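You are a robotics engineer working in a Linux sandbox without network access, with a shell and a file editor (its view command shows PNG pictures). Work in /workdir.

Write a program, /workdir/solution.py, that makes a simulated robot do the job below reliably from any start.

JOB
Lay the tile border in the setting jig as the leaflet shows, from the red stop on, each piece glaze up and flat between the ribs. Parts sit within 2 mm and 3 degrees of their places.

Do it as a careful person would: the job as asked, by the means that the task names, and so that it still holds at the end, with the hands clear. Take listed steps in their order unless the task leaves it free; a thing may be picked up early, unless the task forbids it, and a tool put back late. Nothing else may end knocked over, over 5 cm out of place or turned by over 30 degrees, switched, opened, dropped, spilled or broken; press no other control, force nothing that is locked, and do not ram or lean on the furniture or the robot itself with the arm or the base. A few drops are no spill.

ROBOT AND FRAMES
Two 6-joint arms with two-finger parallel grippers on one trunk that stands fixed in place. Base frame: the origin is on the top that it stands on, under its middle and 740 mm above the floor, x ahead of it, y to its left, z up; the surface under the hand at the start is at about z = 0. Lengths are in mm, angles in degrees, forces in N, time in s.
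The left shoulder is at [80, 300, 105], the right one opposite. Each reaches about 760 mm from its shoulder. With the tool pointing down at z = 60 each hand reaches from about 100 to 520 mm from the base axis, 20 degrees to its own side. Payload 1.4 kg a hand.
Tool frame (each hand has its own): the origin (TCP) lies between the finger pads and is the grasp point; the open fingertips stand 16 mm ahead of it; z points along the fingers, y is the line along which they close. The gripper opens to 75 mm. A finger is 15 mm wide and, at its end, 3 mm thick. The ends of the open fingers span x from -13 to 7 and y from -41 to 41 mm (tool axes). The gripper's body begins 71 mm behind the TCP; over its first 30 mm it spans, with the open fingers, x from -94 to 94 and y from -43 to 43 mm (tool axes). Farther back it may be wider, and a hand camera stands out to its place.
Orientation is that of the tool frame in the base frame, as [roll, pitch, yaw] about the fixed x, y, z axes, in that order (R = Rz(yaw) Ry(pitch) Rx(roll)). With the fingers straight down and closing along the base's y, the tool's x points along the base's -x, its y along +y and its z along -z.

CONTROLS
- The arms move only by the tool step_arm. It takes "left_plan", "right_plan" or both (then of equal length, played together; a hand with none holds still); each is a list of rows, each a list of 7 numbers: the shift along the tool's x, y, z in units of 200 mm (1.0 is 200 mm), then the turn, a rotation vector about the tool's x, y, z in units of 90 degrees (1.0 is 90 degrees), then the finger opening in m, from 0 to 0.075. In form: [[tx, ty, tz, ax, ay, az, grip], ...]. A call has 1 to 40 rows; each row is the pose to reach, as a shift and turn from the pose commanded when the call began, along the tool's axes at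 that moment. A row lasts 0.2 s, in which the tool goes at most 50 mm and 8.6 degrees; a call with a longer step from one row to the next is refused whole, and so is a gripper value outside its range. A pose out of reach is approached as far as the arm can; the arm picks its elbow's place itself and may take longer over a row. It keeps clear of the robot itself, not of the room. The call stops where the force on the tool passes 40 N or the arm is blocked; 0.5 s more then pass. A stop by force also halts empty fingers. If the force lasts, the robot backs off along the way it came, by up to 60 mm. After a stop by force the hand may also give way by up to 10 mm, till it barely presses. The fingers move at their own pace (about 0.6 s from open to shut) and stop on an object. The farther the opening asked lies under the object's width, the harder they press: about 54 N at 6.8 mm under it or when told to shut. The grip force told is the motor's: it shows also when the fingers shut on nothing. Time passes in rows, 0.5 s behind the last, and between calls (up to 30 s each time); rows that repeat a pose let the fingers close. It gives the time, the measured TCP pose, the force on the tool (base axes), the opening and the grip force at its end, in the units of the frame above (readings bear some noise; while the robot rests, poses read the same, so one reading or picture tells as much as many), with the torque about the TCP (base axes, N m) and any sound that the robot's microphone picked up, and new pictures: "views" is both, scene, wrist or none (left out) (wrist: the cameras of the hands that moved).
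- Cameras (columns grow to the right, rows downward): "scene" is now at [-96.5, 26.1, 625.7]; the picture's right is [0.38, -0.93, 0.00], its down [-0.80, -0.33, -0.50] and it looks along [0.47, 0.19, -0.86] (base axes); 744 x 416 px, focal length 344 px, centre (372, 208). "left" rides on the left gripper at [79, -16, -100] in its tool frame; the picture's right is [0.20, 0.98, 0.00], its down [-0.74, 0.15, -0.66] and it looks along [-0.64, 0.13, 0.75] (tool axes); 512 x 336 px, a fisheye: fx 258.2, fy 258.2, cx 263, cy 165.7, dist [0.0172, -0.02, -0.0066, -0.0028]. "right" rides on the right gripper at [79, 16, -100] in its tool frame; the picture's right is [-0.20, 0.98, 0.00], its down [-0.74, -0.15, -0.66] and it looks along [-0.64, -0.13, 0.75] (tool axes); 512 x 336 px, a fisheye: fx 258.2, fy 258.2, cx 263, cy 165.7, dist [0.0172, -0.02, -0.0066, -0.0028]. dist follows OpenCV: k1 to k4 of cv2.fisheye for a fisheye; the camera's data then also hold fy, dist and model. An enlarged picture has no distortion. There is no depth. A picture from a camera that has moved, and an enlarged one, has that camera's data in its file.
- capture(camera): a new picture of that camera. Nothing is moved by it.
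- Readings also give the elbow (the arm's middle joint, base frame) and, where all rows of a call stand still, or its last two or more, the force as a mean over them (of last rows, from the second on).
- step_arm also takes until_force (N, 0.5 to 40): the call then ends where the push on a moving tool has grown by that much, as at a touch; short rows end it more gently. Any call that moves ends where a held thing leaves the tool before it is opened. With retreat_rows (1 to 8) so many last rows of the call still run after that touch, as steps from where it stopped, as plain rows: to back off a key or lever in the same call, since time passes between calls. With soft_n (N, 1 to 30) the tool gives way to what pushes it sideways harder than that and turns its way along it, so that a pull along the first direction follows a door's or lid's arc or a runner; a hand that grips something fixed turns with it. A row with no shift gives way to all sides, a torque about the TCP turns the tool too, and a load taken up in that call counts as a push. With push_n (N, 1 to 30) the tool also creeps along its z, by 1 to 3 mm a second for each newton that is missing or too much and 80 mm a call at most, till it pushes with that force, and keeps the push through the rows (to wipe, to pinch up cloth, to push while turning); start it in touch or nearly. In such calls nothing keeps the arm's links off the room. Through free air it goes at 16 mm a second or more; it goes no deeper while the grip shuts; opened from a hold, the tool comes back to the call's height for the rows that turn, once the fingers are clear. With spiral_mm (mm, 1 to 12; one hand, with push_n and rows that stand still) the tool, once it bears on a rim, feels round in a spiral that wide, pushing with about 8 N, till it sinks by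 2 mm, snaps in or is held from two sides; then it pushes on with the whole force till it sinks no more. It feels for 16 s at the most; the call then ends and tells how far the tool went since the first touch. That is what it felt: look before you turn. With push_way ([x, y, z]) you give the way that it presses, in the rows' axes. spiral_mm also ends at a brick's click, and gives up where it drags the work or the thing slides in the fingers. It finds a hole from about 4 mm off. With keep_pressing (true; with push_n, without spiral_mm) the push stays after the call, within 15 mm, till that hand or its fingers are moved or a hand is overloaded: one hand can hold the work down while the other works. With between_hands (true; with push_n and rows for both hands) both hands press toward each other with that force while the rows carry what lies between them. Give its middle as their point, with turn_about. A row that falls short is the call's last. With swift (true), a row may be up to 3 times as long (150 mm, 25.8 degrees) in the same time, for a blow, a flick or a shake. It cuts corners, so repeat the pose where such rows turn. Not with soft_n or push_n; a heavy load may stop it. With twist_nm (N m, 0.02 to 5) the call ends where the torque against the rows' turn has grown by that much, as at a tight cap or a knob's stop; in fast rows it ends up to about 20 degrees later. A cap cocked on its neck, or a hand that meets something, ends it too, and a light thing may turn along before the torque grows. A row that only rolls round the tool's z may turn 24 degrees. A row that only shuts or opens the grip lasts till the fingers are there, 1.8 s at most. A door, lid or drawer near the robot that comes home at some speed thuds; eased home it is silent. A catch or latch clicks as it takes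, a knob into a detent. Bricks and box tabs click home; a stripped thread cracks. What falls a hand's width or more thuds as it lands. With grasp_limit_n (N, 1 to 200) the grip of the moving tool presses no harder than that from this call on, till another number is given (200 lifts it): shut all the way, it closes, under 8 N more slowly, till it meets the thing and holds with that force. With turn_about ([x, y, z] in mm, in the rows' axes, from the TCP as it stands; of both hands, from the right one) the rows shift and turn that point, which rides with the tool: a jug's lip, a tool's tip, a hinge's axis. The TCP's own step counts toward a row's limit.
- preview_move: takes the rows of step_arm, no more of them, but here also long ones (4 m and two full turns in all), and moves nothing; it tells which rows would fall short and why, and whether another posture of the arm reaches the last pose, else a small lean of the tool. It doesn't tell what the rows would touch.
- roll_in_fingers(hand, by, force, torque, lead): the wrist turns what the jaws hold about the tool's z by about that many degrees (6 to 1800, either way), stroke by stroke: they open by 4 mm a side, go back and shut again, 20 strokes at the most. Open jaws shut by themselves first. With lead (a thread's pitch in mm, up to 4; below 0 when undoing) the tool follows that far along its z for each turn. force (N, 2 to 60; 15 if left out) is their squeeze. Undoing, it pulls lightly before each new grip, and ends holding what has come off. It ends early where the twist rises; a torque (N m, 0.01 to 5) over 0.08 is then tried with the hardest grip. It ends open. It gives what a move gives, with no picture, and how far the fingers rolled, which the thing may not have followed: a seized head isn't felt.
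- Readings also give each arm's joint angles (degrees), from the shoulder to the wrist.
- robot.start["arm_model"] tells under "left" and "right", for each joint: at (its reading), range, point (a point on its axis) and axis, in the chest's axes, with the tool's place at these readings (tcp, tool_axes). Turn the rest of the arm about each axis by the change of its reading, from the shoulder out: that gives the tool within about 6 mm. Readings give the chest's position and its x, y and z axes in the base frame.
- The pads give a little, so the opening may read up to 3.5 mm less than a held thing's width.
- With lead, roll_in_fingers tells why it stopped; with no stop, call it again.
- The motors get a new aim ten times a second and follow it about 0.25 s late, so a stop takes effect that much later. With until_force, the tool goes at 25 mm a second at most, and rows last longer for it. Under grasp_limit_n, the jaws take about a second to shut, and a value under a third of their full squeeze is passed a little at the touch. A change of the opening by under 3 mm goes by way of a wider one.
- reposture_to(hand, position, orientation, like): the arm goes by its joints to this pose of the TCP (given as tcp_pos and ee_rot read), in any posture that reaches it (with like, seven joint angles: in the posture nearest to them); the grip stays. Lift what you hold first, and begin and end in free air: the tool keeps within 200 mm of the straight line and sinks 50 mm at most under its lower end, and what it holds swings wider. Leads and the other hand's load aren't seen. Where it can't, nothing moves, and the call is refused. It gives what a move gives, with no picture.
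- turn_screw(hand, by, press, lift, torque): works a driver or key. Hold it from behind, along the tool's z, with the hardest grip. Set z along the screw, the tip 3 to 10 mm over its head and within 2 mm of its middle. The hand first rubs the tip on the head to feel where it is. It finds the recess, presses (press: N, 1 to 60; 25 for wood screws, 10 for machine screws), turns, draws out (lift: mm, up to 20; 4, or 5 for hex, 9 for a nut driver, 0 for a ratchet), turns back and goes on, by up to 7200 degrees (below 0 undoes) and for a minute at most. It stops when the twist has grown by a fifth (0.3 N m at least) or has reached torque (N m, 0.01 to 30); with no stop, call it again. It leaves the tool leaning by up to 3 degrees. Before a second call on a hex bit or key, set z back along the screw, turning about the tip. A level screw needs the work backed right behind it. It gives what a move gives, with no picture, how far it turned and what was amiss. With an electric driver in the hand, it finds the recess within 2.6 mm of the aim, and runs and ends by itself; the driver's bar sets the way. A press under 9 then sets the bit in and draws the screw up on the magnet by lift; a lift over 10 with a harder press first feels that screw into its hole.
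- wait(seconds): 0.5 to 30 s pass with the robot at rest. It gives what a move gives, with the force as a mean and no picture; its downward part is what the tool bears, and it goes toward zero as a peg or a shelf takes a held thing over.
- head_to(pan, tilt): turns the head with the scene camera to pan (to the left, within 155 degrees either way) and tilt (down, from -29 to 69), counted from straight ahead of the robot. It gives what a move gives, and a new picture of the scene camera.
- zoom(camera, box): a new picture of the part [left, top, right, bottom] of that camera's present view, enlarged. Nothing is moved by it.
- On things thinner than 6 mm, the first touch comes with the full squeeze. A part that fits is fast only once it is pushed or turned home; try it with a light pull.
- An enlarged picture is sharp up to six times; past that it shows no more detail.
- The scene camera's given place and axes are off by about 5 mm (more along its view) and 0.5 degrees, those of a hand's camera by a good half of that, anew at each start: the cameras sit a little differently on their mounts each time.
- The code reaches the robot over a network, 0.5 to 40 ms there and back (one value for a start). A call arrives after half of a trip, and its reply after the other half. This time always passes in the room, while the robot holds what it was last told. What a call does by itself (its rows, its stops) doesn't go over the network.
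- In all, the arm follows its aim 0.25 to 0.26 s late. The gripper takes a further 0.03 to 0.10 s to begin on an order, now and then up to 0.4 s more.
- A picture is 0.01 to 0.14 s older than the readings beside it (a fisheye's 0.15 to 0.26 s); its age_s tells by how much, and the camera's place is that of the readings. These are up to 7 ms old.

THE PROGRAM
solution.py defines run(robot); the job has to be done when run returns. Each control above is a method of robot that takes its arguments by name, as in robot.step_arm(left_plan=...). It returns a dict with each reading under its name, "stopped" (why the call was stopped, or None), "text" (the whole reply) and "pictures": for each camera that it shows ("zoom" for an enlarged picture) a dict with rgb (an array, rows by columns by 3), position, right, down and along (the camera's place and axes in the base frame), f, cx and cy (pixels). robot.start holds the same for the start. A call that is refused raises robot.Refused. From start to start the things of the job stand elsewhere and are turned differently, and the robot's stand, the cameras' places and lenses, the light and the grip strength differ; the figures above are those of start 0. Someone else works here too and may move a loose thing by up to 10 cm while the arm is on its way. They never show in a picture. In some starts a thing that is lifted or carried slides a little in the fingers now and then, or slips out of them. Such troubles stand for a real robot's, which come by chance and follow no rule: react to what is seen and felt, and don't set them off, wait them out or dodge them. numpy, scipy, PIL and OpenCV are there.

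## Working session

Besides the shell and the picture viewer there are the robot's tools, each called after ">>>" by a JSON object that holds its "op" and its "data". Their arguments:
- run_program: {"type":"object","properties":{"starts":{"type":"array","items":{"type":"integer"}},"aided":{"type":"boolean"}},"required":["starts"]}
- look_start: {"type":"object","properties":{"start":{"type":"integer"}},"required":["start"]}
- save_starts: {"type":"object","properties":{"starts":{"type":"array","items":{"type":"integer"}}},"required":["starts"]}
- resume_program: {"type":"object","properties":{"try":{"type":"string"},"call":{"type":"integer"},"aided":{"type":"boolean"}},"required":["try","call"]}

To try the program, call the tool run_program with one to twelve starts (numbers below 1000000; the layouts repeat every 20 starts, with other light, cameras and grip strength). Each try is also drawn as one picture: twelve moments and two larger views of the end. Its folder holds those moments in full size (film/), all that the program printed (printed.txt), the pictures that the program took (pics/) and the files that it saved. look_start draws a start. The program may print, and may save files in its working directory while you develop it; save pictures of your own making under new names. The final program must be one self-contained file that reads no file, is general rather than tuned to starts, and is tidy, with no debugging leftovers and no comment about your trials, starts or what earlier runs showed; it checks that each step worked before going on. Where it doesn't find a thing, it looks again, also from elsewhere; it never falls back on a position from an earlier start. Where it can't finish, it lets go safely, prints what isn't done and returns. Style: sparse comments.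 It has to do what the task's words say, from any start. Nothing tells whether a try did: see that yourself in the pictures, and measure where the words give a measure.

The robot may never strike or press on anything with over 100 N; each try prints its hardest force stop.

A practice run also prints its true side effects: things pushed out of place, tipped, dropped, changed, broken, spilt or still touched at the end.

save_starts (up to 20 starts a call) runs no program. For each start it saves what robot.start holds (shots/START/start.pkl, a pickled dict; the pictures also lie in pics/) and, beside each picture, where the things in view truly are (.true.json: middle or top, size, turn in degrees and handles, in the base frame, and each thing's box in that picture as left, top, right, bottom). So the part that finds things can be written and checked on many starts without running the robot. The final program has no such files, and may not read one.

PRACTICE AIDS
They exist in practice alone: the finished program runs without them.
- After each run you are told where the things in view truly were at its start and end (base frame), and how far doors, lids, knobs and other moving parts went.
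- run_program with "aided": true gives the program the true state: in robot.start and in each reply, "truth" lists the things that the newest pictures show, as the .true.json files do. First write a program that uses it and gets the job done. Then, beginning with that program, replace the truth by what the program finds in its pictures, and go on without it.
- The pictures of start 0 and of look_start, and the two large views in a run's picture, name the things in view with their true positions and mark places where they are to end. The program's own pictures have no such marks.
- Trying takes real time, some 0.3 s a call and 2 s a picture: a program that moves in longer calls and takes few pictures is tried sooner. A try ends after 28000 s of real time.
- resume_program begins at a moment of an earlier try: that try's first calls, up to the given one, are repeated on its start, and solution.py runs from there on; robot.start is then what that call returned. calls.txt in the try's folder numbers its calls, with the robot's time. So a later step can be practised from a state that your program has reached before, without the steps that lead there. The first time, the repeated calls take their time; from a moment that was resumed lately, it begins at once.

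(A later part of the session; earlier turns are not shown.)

```bash
cd /workdir && ls -la && wc -l src/*.py src_dbg/*.py && cat build.sh
```

```text
total 41180
drwxr-xr-x  10 agent agent     4096 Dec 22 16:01 .
drwxr-xr-x  22 root  root      4096 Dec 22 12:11 ..
-rw-r--r--   1 agent agent      944 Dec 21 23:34 ba.py
-rw-r--r--   1 agent agent     1586 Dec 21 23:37 ba2.py
-rwxr-xr-x   1 agent agent      374 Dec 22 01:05 build.sh
-rw-r--r--   1 agent agent      946 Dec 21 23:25 dev.py
-rw-r--r--   1 agent agent     2590 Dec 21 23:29 elib.py
-rw-r--r--   1 agent agent     1507 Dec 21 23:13 exp1.py
-rw-r--r--   1 agent agent     1447 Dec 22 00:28 exp10.py
-rw-r--r--   1 agent agent     1112 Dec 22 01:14 exp11.py
-rw-r--r--   1 agent agent      913 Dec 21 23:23 exp2.py
-rw-r--r--   1 agent agent     1257 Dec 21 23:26 exp3.py
-rw-r--r--   1 agent agent     1494 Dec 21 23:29 exp4.py
-rw-r--r--   1 agent agent     1080 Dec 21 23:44 exp5.py
-rw-r--r--   1 agent agent     1141 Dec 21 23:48 exp6.py
-rw-r--r--   1 agent agent     2270 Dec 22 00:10 exp7.py
-rw-r--r--   1 agent agent      795 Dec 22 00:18 exp8.py
-rw-r--r--   1 agent agent     1913 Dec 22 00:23 exp9.py
-rw-r--r--   1 agent agent 31460317 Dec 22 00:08 fingers.pkl
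-rw-r--r--   1 agent agent 10230771 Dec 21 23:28 jigfits.pkl
drwxr-xr-x   2 agent agent     4096 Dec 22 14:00 keep
-rw-r--r--   1 agent agent      235 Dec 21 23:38 kfit.py
-rw-r--r--   1 agent agent     1642 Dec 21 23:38 kfit2.py
-rw-r--r--   1 agent agent     4206 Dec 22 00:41 kfit3.py
-rw-r--r--   1 agent agent     3944 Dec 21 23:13 kin.py
-rw-r--r--   1 agent agent      991 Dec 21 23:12 kin0.py
-rw-r--r--   1 agent agent     1966 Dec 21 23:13 klib.py
-rw-r--r--   1 agent agent     1202 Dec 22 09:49 lib.py
-rw-r--r--   1 agent agent      660 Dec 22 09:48 mk_surveys.py
-rw-r--r--   1 agent agent      554 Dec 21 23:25 mont.py
-rw-r--r--   1 agent agent   111570 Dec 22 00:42 obs.pkl
-rw-r--r--   1 agent agent      214 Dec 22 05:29 only_liners.py
drwxr-xr-x   2 agent agent     4096 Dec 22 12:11 pics
drwxr-xr-x 121 agent agent     4096 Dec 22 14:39 runs
-rw-r--r--   1 agent agent      909 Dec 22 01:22 sdata.py
drwxr-xr-x  22 agent agent     4096 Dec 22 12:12 shots
-rwxr-xr-x   1 agent agent      169 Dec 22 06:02 show.sh
-rw-r--r--   1 agent agent    94282 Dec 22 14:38 solution.py
drwxr-xr-x   2 agent agent     4096 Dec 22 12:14 src
drwxr-xr-x   2 agent agent     4096 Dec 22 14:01 src_dbg
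drwxr-xr-x   3 agent agent     4096 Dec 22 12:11 start0
-rw-r--r--   1 agent agent      377 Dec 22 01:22 sub.py
-rw-r--r--   1 agent agent     1486 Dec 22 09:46 t_cand.py
-rw-r--r--   1 agent agent     2254 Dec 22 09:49 t_cand2.py
-rw-r--r--   1 agent agent     1689 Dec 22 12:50 t_cand3.py
-rw-r--r--   1 agent agent     1440 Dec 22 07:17 t_end.py
-rw-r--r--   1 agent agent      809 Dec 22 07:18 t_end2.py
-rw-r--r--   1 agent agent     1358 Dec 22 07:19 t_end3.py
-rw-r--r--   1 agent agent     1578 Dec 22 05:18 t_exam.py
-rw-r--r--   1 agent agent     1027 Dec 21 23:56 t_fit.py
-rw-r--r--   1 agent agent     1576 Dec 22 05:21 t_liner.py
-rw-r--r--   1 agent agent     1228 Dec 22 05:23 t_liner2.py
-rw-r--r--   1 agent agent     1149 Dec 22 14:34 t_ls.py
-rw-r--r--   1 agent agent      938 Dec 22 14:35 t_ls2.py
-rw-r--r--   1 agent agent     1126 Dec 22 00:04 t_piece.py
-rw-r--r--   1 agent agent     2446 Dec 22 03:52 t_plan.py
-rw-r--r--   1 agent agent     1590 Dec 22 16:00 t_rev.py
-rw-r--r--   1 agent agent     1218 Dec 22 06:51 t_roll.py
-rw-r--r--   1 agent agent     1794 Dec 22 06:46 t_roll2.py
-rw-r--r--   1 agent agent     1693 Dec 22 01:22 t_scene.py
-rw-r--r--   1 agent agent     1817 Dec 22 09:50 t_scene2.py
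-rw-r--r--   1 agent agent     1021 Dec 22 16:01 t_stray.py
-rw-r--r--   1 agent agent      742 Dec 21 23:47 tips.py
drwxr-xr-x   2 agent agent     4096 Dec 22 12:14 v
-rw-r--r--   1 agent agent     5025 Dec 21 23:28 vis0.py
    93 src/a_geometry.py
   262 src/b_vision.py
   367 src/c_arm.py
   247 src/d_scene.py
   239 src/e_plan.py
   562 src/f_job.py
    21 src_dbg/cross.py
    33 src_dbg/inject.py
     4 src_dbg/keeplog.py
    16 src_dbg/topple.py
   134 src_dbg/z_debug.py
  1978 total
#!/bin/bash
cd /workdir
python - "$@" <<'P'
import sys,glob
s='\n\n'.join(open(f).read().rstrip('\n')+'\n' for f in sorted(glob.glob('src/*.py')))
if sys.argv[1:]:
    s+=open('src_dbg/z_debug.py').read()
    for extra in sys.argv[2:]: s+='\n'+(open(extra).read() if extra.endswith('.py') else extra)+'\n'
open('solution.py','w').write(s); compile(s,'solution.py','exec')
P
```

```bash
cd /workdir && cat src/f_job.py
```

```text
# ---------------------------------------------------------------- the job

PARK = np.array([130 * DEG, 350, 130, 0, 0, 0])
FINGER_FLOOR = {"narrow": 5.5, "square": 5.5, "liner": 12.7}


def misfit(form, T, slot):
    """How far the corners of a piece, posed in the jig's frame, are off their places: sideways and upward."""
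    quarter = np.pi / 2 if form == "square" else np.pi
    home = shift(*SLOTS[slot]) @ turn(2, np.round(yaw_of(T) / quarter) * quarter)
    d = corners(T, SIZE[form]) - corners(home, SIZE[form])
    return abs(d[:, :2]).max(), d[:, 2].max()


def levelled(T, height):
    return flat_pose(*T[:2, 3], height, yaw_of(T))


def sloped(pose, places, heights):
    """The pose of a liner whose top was felt at these places along it, higher by these heights than in this pose."""
    slope, height = np.polyfit(places, heights, 1) if len(places) > 1 else (0, heights[0])
    return pose @ shift(0, 0, height) @ turn(1, -np.arctan(slope))


def liner_shift(view, pose):
    """How far the end of a liner that a hand camera faces is off, along it, from where the pose has it."""
    length, _, height = SIZE["liner"]
    way, along = np.sign(view.pose[:3, 2] @ pose[:3, 0]), np.arange(0, 280, 2)
    X = apply(pose, raster(way * along, [-19, -15, -6, -3, 0, 3, 6, 15, 19], height - 2))
    light, inside = view.sample(view.rgb.max(-1), view.project(X))
    darkest, flank = light[2:7].min(0), np.minimum(light[:2].max(0), light[7:].max(0))
    there = np.median(light[2:7], 0) < 0.65 * flank
    gone = darkest > np.maximum(0.75 * flank, 1.5 * np.percentile(darkest[:40], 70) + 15)
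    evidence = np.select([~inside.all(0), there, gone, along > length / 2], [0, 1, -2, -1])
    return along[(np.cumsum(evidence) - abs(along - length / 2) / 20).argmax()] - length / 2


class Job:
    def __init__(self, robot):
        self.robot, self.arms, self.planner = robot, [Arm(robot, side) for side in BASES], Planner()
        self.laid, self.pieces, self.calibrated = {}, [], set()
        self.jig = self.origin = self.views = None
        self.last_seen = shift(300)
        self.rng, self.setbacks, self.fresh, self.detour = np.random.default_rng(0), 0, False, False

    # ------------------------------------------------------------ getting about and looking round

    def swing(self, arm, goal):
        for _ in range(2):
            arm.resume()
            if arm.follow(self.planner.route(arm, goal)):
                return
            if arm.held:
                arm.check_hold()
        raise Trouble("the hand met something on its way")

    def park(self, arm):
        goal = PARK * [np.sign(BASES[arm.side][1]), 1, 1, 1, 1, 1]
        if abs(to_polar(arm.side, arm.pose())[0] - goal[0]) > 10 * DEG:
            arm.rise(HIGH if arm.margin(lifted(arm.pose(), HIGH + TIP)) > 2 else TRAVEL)
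            self.swing(arm, from_polar(arm.side, goal))

    def go(self, arm, goal):
        """Swings the hand to the goal while the other arm stands aside."""
        for other in self.arms:
            if other is not arm:
                self.park(other)
        self.swing(arm, goal)

    def close_up(self, scene, point):
        """An enlarged part of the head camera's view, around that point."""
        size = np.array(scene.rgb.shape[1::-1])
        half = size / 2 * scene.f / 700
        middle = np.clip(scene.project(point), half, size - half)
        box = np.clip(np.r_[middle - half, middle + half], 0, np.tile(size, 2))
        return View(self.robot.zoom(camera="scene", box=box.tolist())["pictures"]["zoom"])

    def everything(self):
        return self.pieces + [Piece(*BORDER[slot], self.jig @ T) for slot, T in self.laid.items()]

    def missing(self):
        return [slot for slot in range(len(BORDER)) if slot not in self.laid]

    def offset(self, arm):
        """The shift from where the head camera sees things to where this arm finds them."""
        return shift() if arm.jig is None else shift(*(arm.jig - self.jig)[:2, 3])

    def room(self, piece):
        return room_on_table(self.views, [piece] if piece.pose[2, 3] < 2 and self.fresh else [])

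    def surplus(self, kind):
        return sum(p.kind == kind for p in self.everything()) - BORDER.count(kind)

    def survey(self):
        """Finds the jig and the loose pieces, and strikes off the laid ones that have left their places."""
        for arm in self.arms:
            self.park(arm)
        self.views, aside = [], self.rng.uniform(-3, 3, 2) * min(self.setbacks, 2)
        for pan, points in ((24, [(290, 510), (290, 170)]), (-24, [(290, -510), (290, -170), (110, 0)])):
            scene = View(self.robot.head_to(pan=float(pan + aside[0]), tilt=float(55 + aside[1]))["pictures"]["scene"])
            self.views += [self.close_up(scene, (*point, 10)) for point in points]
        balance(self.views)
        jig = find_jig(self.views, self.laid)
        if jig is None:
            raise Trouble("the jig is not in sight")
        if self.jig is None or pose_distance(self.jig, jig) > 5:
            for arm in self.arms:
                arm.jig = None
        self.jig, self.pieces, self.fresh = jig, find_pieces(self.views, jig), True
        for piece in self.pieces:
            piece.askew = len(self.planner.failures_at(piece)) in (1, 2)
        for slot, T in list(self.laid.items()):
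            colour, form = BORDER[slot]
            if (form == "liner" or self.surplus(BORDER[slot]) > 0) and glaze_colour(self.views, form, jig @ T) != colour:
                del self.laid[slot]
        sure = [p for p in self.pieces if p.kind in BORDER and not p.askew]
        self.planner.include(np.vstack([corners(p.pose, p.size) for p in sure] + [corners(jig, JIG_SIZE)]))
        if self.missing() and self.surplus(BORDER[self.missing()[0]]) < 0:
            self.add_stray(BORDER[self.missing()[0]])

    def add_stray(self, kind):
        """Takes the likeliest rough find near the place where the piece went missing."""
        def doubt(find):
            score, piece = find
            return norm((piece.pose - self.last_seen)[:2, 3]) / 400 + 0.3 * len(self.planner.failures_at(piece)) - score

        finds = sorted(find_strays(self.views, kind, self.jig, self.everything()), key=doubt)
        self.pieces += [piece for _, piece in finds if piece.pose[0, 3] < self.planner.far + 15][:1]

    def calibrate(self, arm):
        """Looks at the jig from several sides, which shows how the arm's readings err."""
        arm.estimator = Estimator(arm.side, arm.estimator.nominal_camera)
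        arm.estimator.aim(self.jig, 7, 0.3, 1.5)
        arm.grip, views, misses = OPEN, [], 0
        for T in self.planner.viewpoints(arm, self.jig, 9):
            self.go(arm, T)
            view = arm.look()
            sight = apply(inv(self.jig), view.pose[:3, 3] - view.pose[:3, 2] * view.pose[2, 3] / view.pose[2, 2])
            if arm.measure(view, JigShape(self.laid), (np.clip(sight[0], -110, 110), 0, 0), 0.65 if views else 0.7):
                views.append(view)
            else:
                misses += 1
            if len(views) == 6 or misses == 4:
                break
        if len(views) < 6 or not arm.locate_camera(views):
            raise Trouble(f"the {arm.side} arm could not be calibrated")
        arm.jig = arm.estimator.target()
        self.calibrated.add(arm)

    # ------------------------------------------------------------ picking up and setting down

    def sight_tile(self, arm, piece, touching=False):
        view = arm.look()
        if touching and not arm.note_touch():
            raise Trouble(f"the fingers met something beside the {piece}")
        if not arm.measure(view, SHAPES[piece.form], (0, 0, 0), 0.4 if touching else 0.55):
            raise Trouble(f"the {piece} is not where it was")
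        return arm.estimator.target()

    def pick_tile(self, arm, piece, grip):
        """The fingertips first feel for the surface beside the tile, since one picture gives no depth."""
        self.go(arm, lifted(piece.pose, TRAVEL - GRIP_HEIGHT[piece.form]) @ grip)
        arm.estimator.aim(piece.pose, 7, 2, 3)
        floor = shift(0, 0, -GRIP_HEIGHT[piece.form]) @ self.sight_tile(arm, piece) @ grip
        arm.grip = piece.width(grip) + 8
        if not arm.settle(shift(0, 0, piece.size[2] + 6) @ floor, 1.2, 20) or arm.touch(floor) > 7:
            raise Trouble(f"the fingers met something beside the {piece}")
        self.grasp(arm, piece, self.sight_tile(arm, piece, touching=True), grip)

    def locate_tile(self, arm, piece, grip):
        """The pose of a tile that lies askew, from two sides; the head camera has told the ray that it lies on."""
        self.go(arm, self.planner.top_view(arm, piece.pose, grip, HIGH))
        views = [arm.look()]
        self.go(arm, self.planner.side_view(arm, piece.pose, HIGH))
        views.append(arm.look())
        eye, top = facing(self.views, piece.pose)[0].pose[:3, 3], shift(0, 0, piece.size[2])
        flat = [(height, shift()) for height in range(2, 44, 6)]
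        steep = [(height, turn(axis, a * DEG)) for height in (6, 14) for axis in (0, 1) for a in (-55, -30, 30, 55)]
        fits = []
        for guesses in (flat, steep):
            fits += [fit(SHAPES[piece.form], along_ray(piece.pose, piece.form, eye, height) @ top @ lean @ inv(top),
                         views, spread(4, 4, 10, 6), search=3) for height, lean in guesses]
            if (best := max(fits, key=Fit.support)).support() > 0.75:
                break
        if best.support() < 0.6:
            raise Trouble(f"the {piece} cannot be made out")
        return self.loose(arm, piece, best.pose)

    def loose(self, arm, piece, pose):
        """The pose that the hand has found, unless it is that of a laid piece or of an empty cell in the jig."""
        at = apply(inv(self.offset(arm) @ self.jig), pose[:3, 3])
        cell = at[2] < -2.5 and box_distance(shift(), (300, 40), at) == 0
        if cell or at[2] < 3 and any(box_distance(T, SIZE[BORDER[k][1]], at) < 4 for k, T in self.laid.items()):
            raise Trouble(f"what looked like the {piece} belongs to the jig")
        return pose

    def locate_liner(self, arm, piece, grip):
        """The camera looks straight down on the liner, so that its height does not matter; the fingertips feel that."""
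        pose, height = levelled(piece.pose, piece.pose[2, 3]), HIGH if piece.askew else TRAVEL
        sigma = np.array([0.1, 12, 12, 0.01, 0.05, 0.04] if piece.askew else [0.1, 8, 4, 0.01, 0.01, 0.03])
        for _ in range(3):
            self.go(arm, self.planner.top_view(arm, pose, grip, height))
            view = arm.look()
            fits = [fit(SHAPES[form], pose, [view], sigma, search=3) for form in ("liner", "fallen liner")]
            best = max(fits, key=Fit.support)
            if best.support() < 0.55:
                raise Trouble(f"the {piece} is not where it was")
            pose = levelled(best.pose, pose[2, 3])
            if abs(apply(inv(pose), view.pose[:3, 3])[1]) < 12:
                break
        above = 50 - pose[2, 3] if piece.askew else 8
        top = shift(0, 0, piece.size[2] - GRIP_HEIGHT["liner"]) @ grip
        places = [x for x in (-50, 50) if piece.askew and self.planner.clear(arm, pose @ shift(x, 0, above) @ top)]
        arm.grip, places, heights = 1, places + [0], []
        for x in places:
            self.go(arm, pose @ shift(x, 0, above + 4) @ top)
            arm.settle(pose @ shift(x, 0, above + 4) @ top, 1.5, 0, 4)
            heights.append(arm.touch(lifted(pose, -6) @ shift(x) @ top, pose[2, 3] + 6 + above) - pose[2, 3] - 6)
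            arm.rise(pose[2, 3] + piece.size[2] + (above + 4 if x else heights[-1] + 8))
        felt = sloped(pose, places, heights)
        if min(heights) + pose[2, 3] < -12 or abs(liner_shift(view, felt)) > 32 and not piece.askew:
            raise Trouble(f"the {piece} is not where it was")
        return self.loose(arm, piece, felt)

    def pick_liner(self, arm, piece, grip):
        piece.form, arm.grip = "liner", OPEN
        pose = self.locate_liner(arm, piece, grip)
        arm.set_grip(32)
        self.grasp(arm, piece, pose, grip)

    def roll(self, arm, piece, grip, way):
        """Takes a fallen liner with the hand leaning one way and lets it go leaning the other way."""
        roll, away = rolling(piece.pose, grip, way)
        arm.grip = 34
        arm.settle(shift(0, 0, 14) @ roll[0], 1.5, 20)
        arm.touch(roll[0], 4)
        low = shift(0, 0, arm.pose()[2, 3] - roll[0][2, 3])
        arm.set_grip(0)
        arm.follow([shift(0, 0, min(3 * k, 14)) @ low @ T for k, T in enumerate(roll)])
        arm.touch(shift(0, 0, 3) @ low @ roll[-1], 10)
        low, arm.grip = shift(0, 0, arm.pose()[2, 3] - roll[-1][2, 3] + 2), 36
        arm.move(low @ roll[-1])
        arm.move(low @ away)

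    def stand_up(self, arm, piece, grip):
        """Rolls the held, fallen liner onto its foot and picks it up again; tells the grip. It shows only then which
        side was the round one. For the other way, the hand may have to take the liner turned about."""
        boxes = [(p.pose, p.size) for p in self.pieces if p is not piece and p.form == "liner"]
        boxes, room, ways = boxes + [(shift(0, 0, -14) @ self.jig, JIG_SIZE)], self.room(piece), (1, -1)
        for _ in range(6):
            way, spot = self.planner.rolling_spot(arm, inv(arm.hold), ways, room, boxes)
            if way:
                self.put_down(arm, spot, 30)
                self.roll(arm, piece, grip, way)
                ways = (-way,)
            else:
                grip = turn(2, np.pi) @ grip
                self.put_down(arm, self.planner.turning_spot(arm, (inv(arm.hold), grip), room))
            self.pick_liner(arm, piece, grip)
            if piece.form == "liner":
                return grip
        raise Trouble("the liner does not stand up")

    def take_up(self, arm, piece, pose, grip):
        """Takes a piece whose pose has been measured, with the hand leaning as the piece does."""
        self.go(arm, lifted(pose, max(pose[2, 3] + 30, TRAVEL)) @ grip)
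        arm.grip = piece.width(grip) + 10
        arm.settle(pose @ shift(0, 0, piece.size[2] + 3 - GRIP_HEIGHT[piece.form]) @ grip, 1.2, 20)
        self.grasp(arm, piece, pose, grip)

    def grasp(self, arm, piece, pose, grip):
        if not arm.settle(shift(0, 0, 0.3) @ pose @ grip, 0.8, 40, 0.8):
            raise Trouble(f"the fingers met something beside the {piece}")
        slip = to_vector(inv(arm.pose()) @ pose @ grip) * [1, 0, 1, 0, 1, 0]
        arm.held, arm.hold = piece, from_vector(slip) @ inv(grip)
        arm.set_grip(0, grasp_limit_n=45)
        if piece.form == "liner" and arm.opening > 19:
            piece.form, arm.hold = "fallen liner", arm.hold @ shift(0, 0, 6)
        arm.first_hold = arm.hold
        if not arm.holds():
            self.release(arm, TRAVEL, 12)
            raise Trouble(f"the {piece} did not come between the fingers")
        if box_distance(self.jig, JIG_SIZE, pose[:3, 3]) > 0 or self.origin is None:
            self.origin = arm.pose() @ arm.hold

    def release(self, arm, height, gap=7):
        """Opens the fingers a little and draws them up to that height."""
        opening, arm.held = min(max(arm.opening, arm.held.width(arm.hold)) + gap, OPEN), None
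        arm.set_grip(opening)
        arm.rise(height)
        arm.grip = OPEN

    def lift(self, arm):
        arm.rise(max(CARRY[arm.held.form], min((arm.pose() @ arm.hold)[2, 3] + 25, 65)))
        arm.check_hold()

    def put_down(self, arm, pose, height=TRAVEL):
        piece = arm.held
        self.lift(arm)
        self.go(arm, lifted(pose, CARRY[piece.form]) @ inv(arm.hold))
        arm.check_hold()
        if piece.form in TOPS:
            with suppress(Trouble):
                arm.sight_held(arm.look())
        goal = pose @ inv(arm.hold)
        if arm.settle(shift(0, 0, 12) @ goal, 1.5, piece.size[0] / 2):
            arm.sink(shift(0, 0, -1) @ goal)
        arm.check_hold()
        piece.pose, piece.askew = levelled(arm.pose() @ arm.hold, pose[2, 3]), False
        self.release(arm, height)

    # ------------------------------------------------------------ laying

    def sight_jig(self, arm, slot, view, hiding):
        """Measures the jig near the slot; hiding is the box of the piece that is not yet laid."""
        guesses = [(self.jig, 8, 2)] if arm.jig is None else [(arm.jig, 1.5, 0.5), (arm.jig, 8, 2)]
        for jig, xy, yaw in guesses:
            arm.estimator.aim(jig, xy, 0.5, yaw)
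            if arm.measure(view, JigShape(self.laid), SLOTS[slot], 0.6, [hiding]):
                arm.jig = arm.estimator.target()
                return
        raise Trouble("the jig is not where it was")

    def inspect(self, arm, slot):
        """Measures the jig and the held piece together."""
        arm.check_hold()
        view = arm.look()
        self.sight_jig(arm, slot, view, (arm.pose() @ arm.hold @ shift(0, 0, -1), np.add(arm.held.size, 2)))
        arm.sight_held(view)

    def aim(self, arm, slot, goal):
        """Brings the held piece to just above the ribs; goal gives the tool's pose for a height of the piece."""
        lever = arm.held.size[0] / 2 + 10
        if not arm.settle(goal(15), 1.0, lever):
            return False
        self.inspect(arm, slot)
        return arm.settle(goal(15), 1.0, lever) and arm.settle(goal(8.5), 0.4, lever, 1.0)

    def insert_tile(self, arm, slot, seat):
        """Brings the held tile down between the ribs; true if it got there and may be let go."""
        def goal(height):
            return arm.jig @ seat @ shift(0, 0, height) @ inv(arm.hold)

        return (self.aim(arm, slot, goal)
                and arm.sink(goal(max(1.0, FINGER_FLOOR[arm.held.form] - tip_height(inv(arm.hold))))) < 1.2)

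    def insert_liner(self, arm, slot, seat, end):
        """Sets one end of the held liner down, weaves it along its channel up to the frame, and lowers the rest."""
        def goal(height, short=26, aside=0, lean=3 * DEG):
            return (arm.jig @ seat @ shift(half - end * short, aside, height) @ turn(1, end * lean) @ shift(-half)
                    @ inv(arm.hold))

        half = end * arm.held.size[0] / 2
        if not self.aim(arm, slot, goal):
            return False
        steps = [goal(-2, 26 - 5 * k, (0, 2, -2, 1.5, -1.5, 0)[min(k, 5)]) for k in range(16)]
        if not arm.slide(steps, end * (arm.jig @ seat)[:3, 0]):
            return False
        along = shift(-(inv(arm.jig @ seat) @ arm.pose() @ arm.hold)[0, 3] + end)
        arm.hold, arm.first_hold = arm.hold @ along, arm.first_hold @ along
        lean = max(2, FINGER_FLOOR["liner"] - tip_height(inv(arm.hold)) + 1) / abs(half)
        for k in range(6):
            moved = arm.move(goal(-1, -3, 0, lean - 0.6 * DEG * k), until_force=TOUCH)
            high = arm.pose()[2, 3] - goal(-1, -3, 0, lean)[2, 3]
            if not moved or high < 1.2:
                break
        return high < 3.5

    def examine(self, arm, slot, form, seat):
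        """The pose in the jig's frame of a tile that was let go there, measured from two sides."""
        views, boxes = [], [(T, SIZE[BORDER[k][1]]) for k, T in self.laid.items()]
        arm.set_grip(OPEN)
        for _ in range(2):
            if views:
                arm.rise(TRAVEL)
                self.go(arm, self.planner.side_view(arm, arm.jig @ seat, TRAVEL + 4))
            views.append(arm.look())
            self.sight_jig(arm, slot, views[-1], (arm.jig @ seat, np.add(SIZE[form], 4)))
            views[-1].pose = inv(arm.jig) @ views[-1].pose
        seated = fit(TOPS[form], seat, views, spread(0.6, 0.4, 0.6, 0.8), boxes=boxes, search=1)
        free = fit(TOPS[form], seat, views, spread(1.5, 1.5, 5, 2), boxes=boxes)
        best = seated if seated.support() > free.support() + 0.04 else free
        if best.support() < 0.6:
            raise Trouble(f"the {form} tile is not in its place")
        return best.pose

    def tap(self, arm, T):
        """By how much the shut fingertips come to rest higher than at T."""
        self.go(arm, shift(0, 0, 14) @ T)
        arm.settle(shift(0, 0, 10) @ T, 1.5, 0, 4)
        height = arm.touch(T)
        arm.rise(TRAVEL + 2)
        return height

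    def feel(self, arm, slot, seat):
        """The pose in the jig's frame of a liner that was let go there. The camera sees if it has rolled aside, but its
        gloss hides its height, so the fingertips compare that with the tiles' near both ends."""
        arm.set_grip(OPEN)
        view = arm.look()
        self.sight_jig(arm, slot, view, (arm.jig @ seat, np.add(SIZE["liner"], 4)))
        view.pose = inv(arm.jig) @ view.pose
        seen = fit(SHAPES["liner"], seat, [view], np.array([0.1, 2.5, 0.3, 0.002, 0.002, 0.002]))
        aside = (inv(seat) @ seen.pose)[1, 3]
        if seen.support() > 0.6 and abs(aside) > 2.8:
            seat = seat @ shift(0, aside)
        arm.rise(TRAVEL + 2)
        arm.grip, places, heights = 1, [], []
        for slots in ((0, 1, 2, 3), (7, 6, 5, 4)):
            near, (on_liner, on_tile) = self.planner.probe(arm, slots, seat[1, 3])
            places.append(apply(inv(seat), SLOTS[near])[0])
            heights.append(self.tap(arm, on_liner) - self.tap(arm, on_tile))
        arm.grip = OPEN
        if min(heights) < -4:
            raise Trouble("the liner is not in its place")
        return sloped(seat, places, heights)

    def place(self, arm, slot, grip):
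        piece, liner = arm.held, arm.held.form == "liner"
        self.lift(arm)
        cost, seat = self.planner.seat(arm, piece.form, inv(arm.hold), arm.pose(), self.jig, slot)
        if cost == np.inf:
            raise Trouble("the slot is out of reach")
        self.go(arm, lifted((self.jig if arm.jig is None else arm.jig) @ seat, CARRY[piece.form]) @ inv(arm.hold))
        self.inspect(arm, slot)
        first = self.planner.leading_end(arm, arm.jig @ seat)
        for end in (first, -first) * 2:
            arm.rise(JIG_FLOOR + 13)
            if not (self.insert_liner(arm, slot, seat, end) if liner else self.insert_tile(arm, slot, seat)):
                continue
            self.release(arm, JIG_FLOOR + piece.size[2] + 8)
            pose = self.feel(arm, slot, seat) if liner else self.examine(arm, slot, piece.form, seat)
            aside, up = misfit(piece.form, pose, slot)
            if aside < 1.8 and up < 2.2 and pose[2, 3] < (1.0 if liner else 1.4):
                self.laid[slot] = levelled(pose, 0)
                return self.pieces.remove(piece)
            shallow = max(0, FINGER_FLOOR[piece.form] - GRIP_HEIGHT[piece.form] - pose[2, 3])
            self.take_up(arm, piece, arm.jig @ pose, shift(0, 0, shallow) @ grip)
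            if piece.form == "fallen liner":
                break
        raise Trouble(f"the {piece} does not go into its place")

    # ------------------------------------------------------------ the course of the job

    def options(self, slot):
        """(cost, arm, piece, grip, spot) for ways to lay the slot's piece (no spot) or to set it down flat and within
        reach of an arm that can; None if that needs a new look at the table."""
        planner, others = self.planner, self.everything()
        wanted = [p for p in self.pieces if p.kind == BORDER[slot]]
        wanted = [p for p in wanted if p.askew] or wanted
        options = [(cost + 50 * (p.askew or self.detour), arm, p, grip, None) for arm in self.arms for p in wanted
                   for cost, grip in planner.direct(arm, p, others, self.jig, slot)]
        if any(cost < 14 or p.relayed for cost, _, p, _, _ in options):
            return options
        if not self.fresh:
            return None
        return options + [(cost + 6, giver, p, grip, spot) for p in wanted for room in [self.room(p)]
                          for giver, taker in itertools.product(self.arms, repeat=2)
                          for cost, grip, spot in planner.relay(giver, taker, p, others, room, self.jig, slot)]

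    def pick_askew(self, arm, piece, grip, spot, slot):
        """Takes a tile that does not lie flat; tells the grip, which is chosen once the tile's pose is known."""
        piece.pose, planner = self.locate_tile(arm, piece, grip), self.planner
        if spot is None:
            grips = planner.direct(arm, piece, self.everything(), self.jig, slot)
        else:
            grips = [(cost + planner.effort(arm, piece.form, spot, g), g)
                     for cost, g in planner.grips(arm, piece, self.everything())]
        cost, grip = min(grips, key=lambda option: option[0], default=(np.inf, None))
        if cost == np.inf:
            raise Trouble(f"the {piece} is out of reach")
        self.take_up(arm, piece, piece.pose, grip)
        return grip

    def pick(self, arm, piece, grip, spot, slot):
        """Takes the piece; tells the grip that it was taken with."""
        attempt, arm.grip, arm.in_step = piece.pose @ grip, OPEN, False
        if piece.askew or piece.relayed or piece.form == "liner":
            piece.pose = self.offset(arm) @ piece.pose
        try:
            if piece.form == "liner":
                self.pick_liner(arm, piece, grip)
                if piece.form == "fallen liner":
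                    grip = self.stand_up(arm, piece, grip)
            elif piece.askew:
                grip = self.pick_askew(arm, piece, grip, spot, slot)
            else:
                self.pick_tile(arm, piece, grip)
        except Trouble:
            self.planner.failures.append(attempt)
            if not piece.askew:
                self.last_seen = piece.pose
            raise
        return grip

    def advance(self, slot):
        """Takes the cheapest step toward filling the slot; after setbacks, chance has a say."""
        options = self.options(slot)
        if options is None:
            return self.survey()
        if not options:
            raise Trouble(f"no {' '.join(BORDER[slot])} is in sight and in reach")
        _, arm, piece, grip, spot = min(options, key=lambda option: option[0] + self.rng.uniform(0, 2 * self.setbacks))
        grip = self.pick(arm, piece, grip, spot, slot)
        self.fresh = False
        if spot is None:
            return self.place(arm, slot, grip)
        self.origin, self.detour = spot, False
        self.put_down(arm, spot)
        piece.pose, piece.relayed = inv(self.offset(arm)) @ piece.pose, True

    def let_go(self):
        for arm in self.arms:
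            if arm.holds():
                self.put_down(arm, self.origin)
            elif arm.held:
                self.last_seen, arm.held = arm.pose(), None

    def fill(self, slot):
        """Works on a slot, with a new look after each setback; true if its piece got laid."""
        self.setbacks, self.planner.failures, self.detour, unsure = 0, [], False, self.jig is None
        for _ in range(40):
            if slot in self.laid or self.setbacks == 8:
                break
            try:
                if unsure:
                    self.let_go()
                    self.survey()
                    unsure = False
                for arm in self.arms:
                    if arm not in self.calibrated:
                        self.calibrate(arm)
                self.advance(slot)
            except Trouble as trouble:
                print(f"Looking again: {trouble}.")
                unsure, self.setbacks = True, self.setbacks + 1
                self.detour = self.setbacks % 2 == 0
        return slot in self.laid

    def finish(self):
        """Empties the hands, where they stand if there is no other way, and moves them aside."""
        with suppress(Trouble):
            self.let_go()
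        for arm in self.arms:
            if arm.holds():
                arm.sink(shift(0, 0, -(arm.pose() @ arm.hold)[2, 3]) @ arm.pose())
                self.release(arm, HIGH)
            arm.held = None
            with suppress(Trouble):
                self.park(arm)


def run(robot):
    job = Job(robot)
    for _ in range(2 * len(BORDER)):
        if not job.missing():
            with suppress(Trouble):
                job.survey()
        if not job.missing() or not job.fill(job.missing()[0]):
            break
    job.finish()
    missing = [f"{slot + 1} ({' '.join(BORDER[slot])})" for slot in job.missing()]
    print(f"Not laid: pieces {', '.join(missing)}." if missing else "The border is laid.")
```

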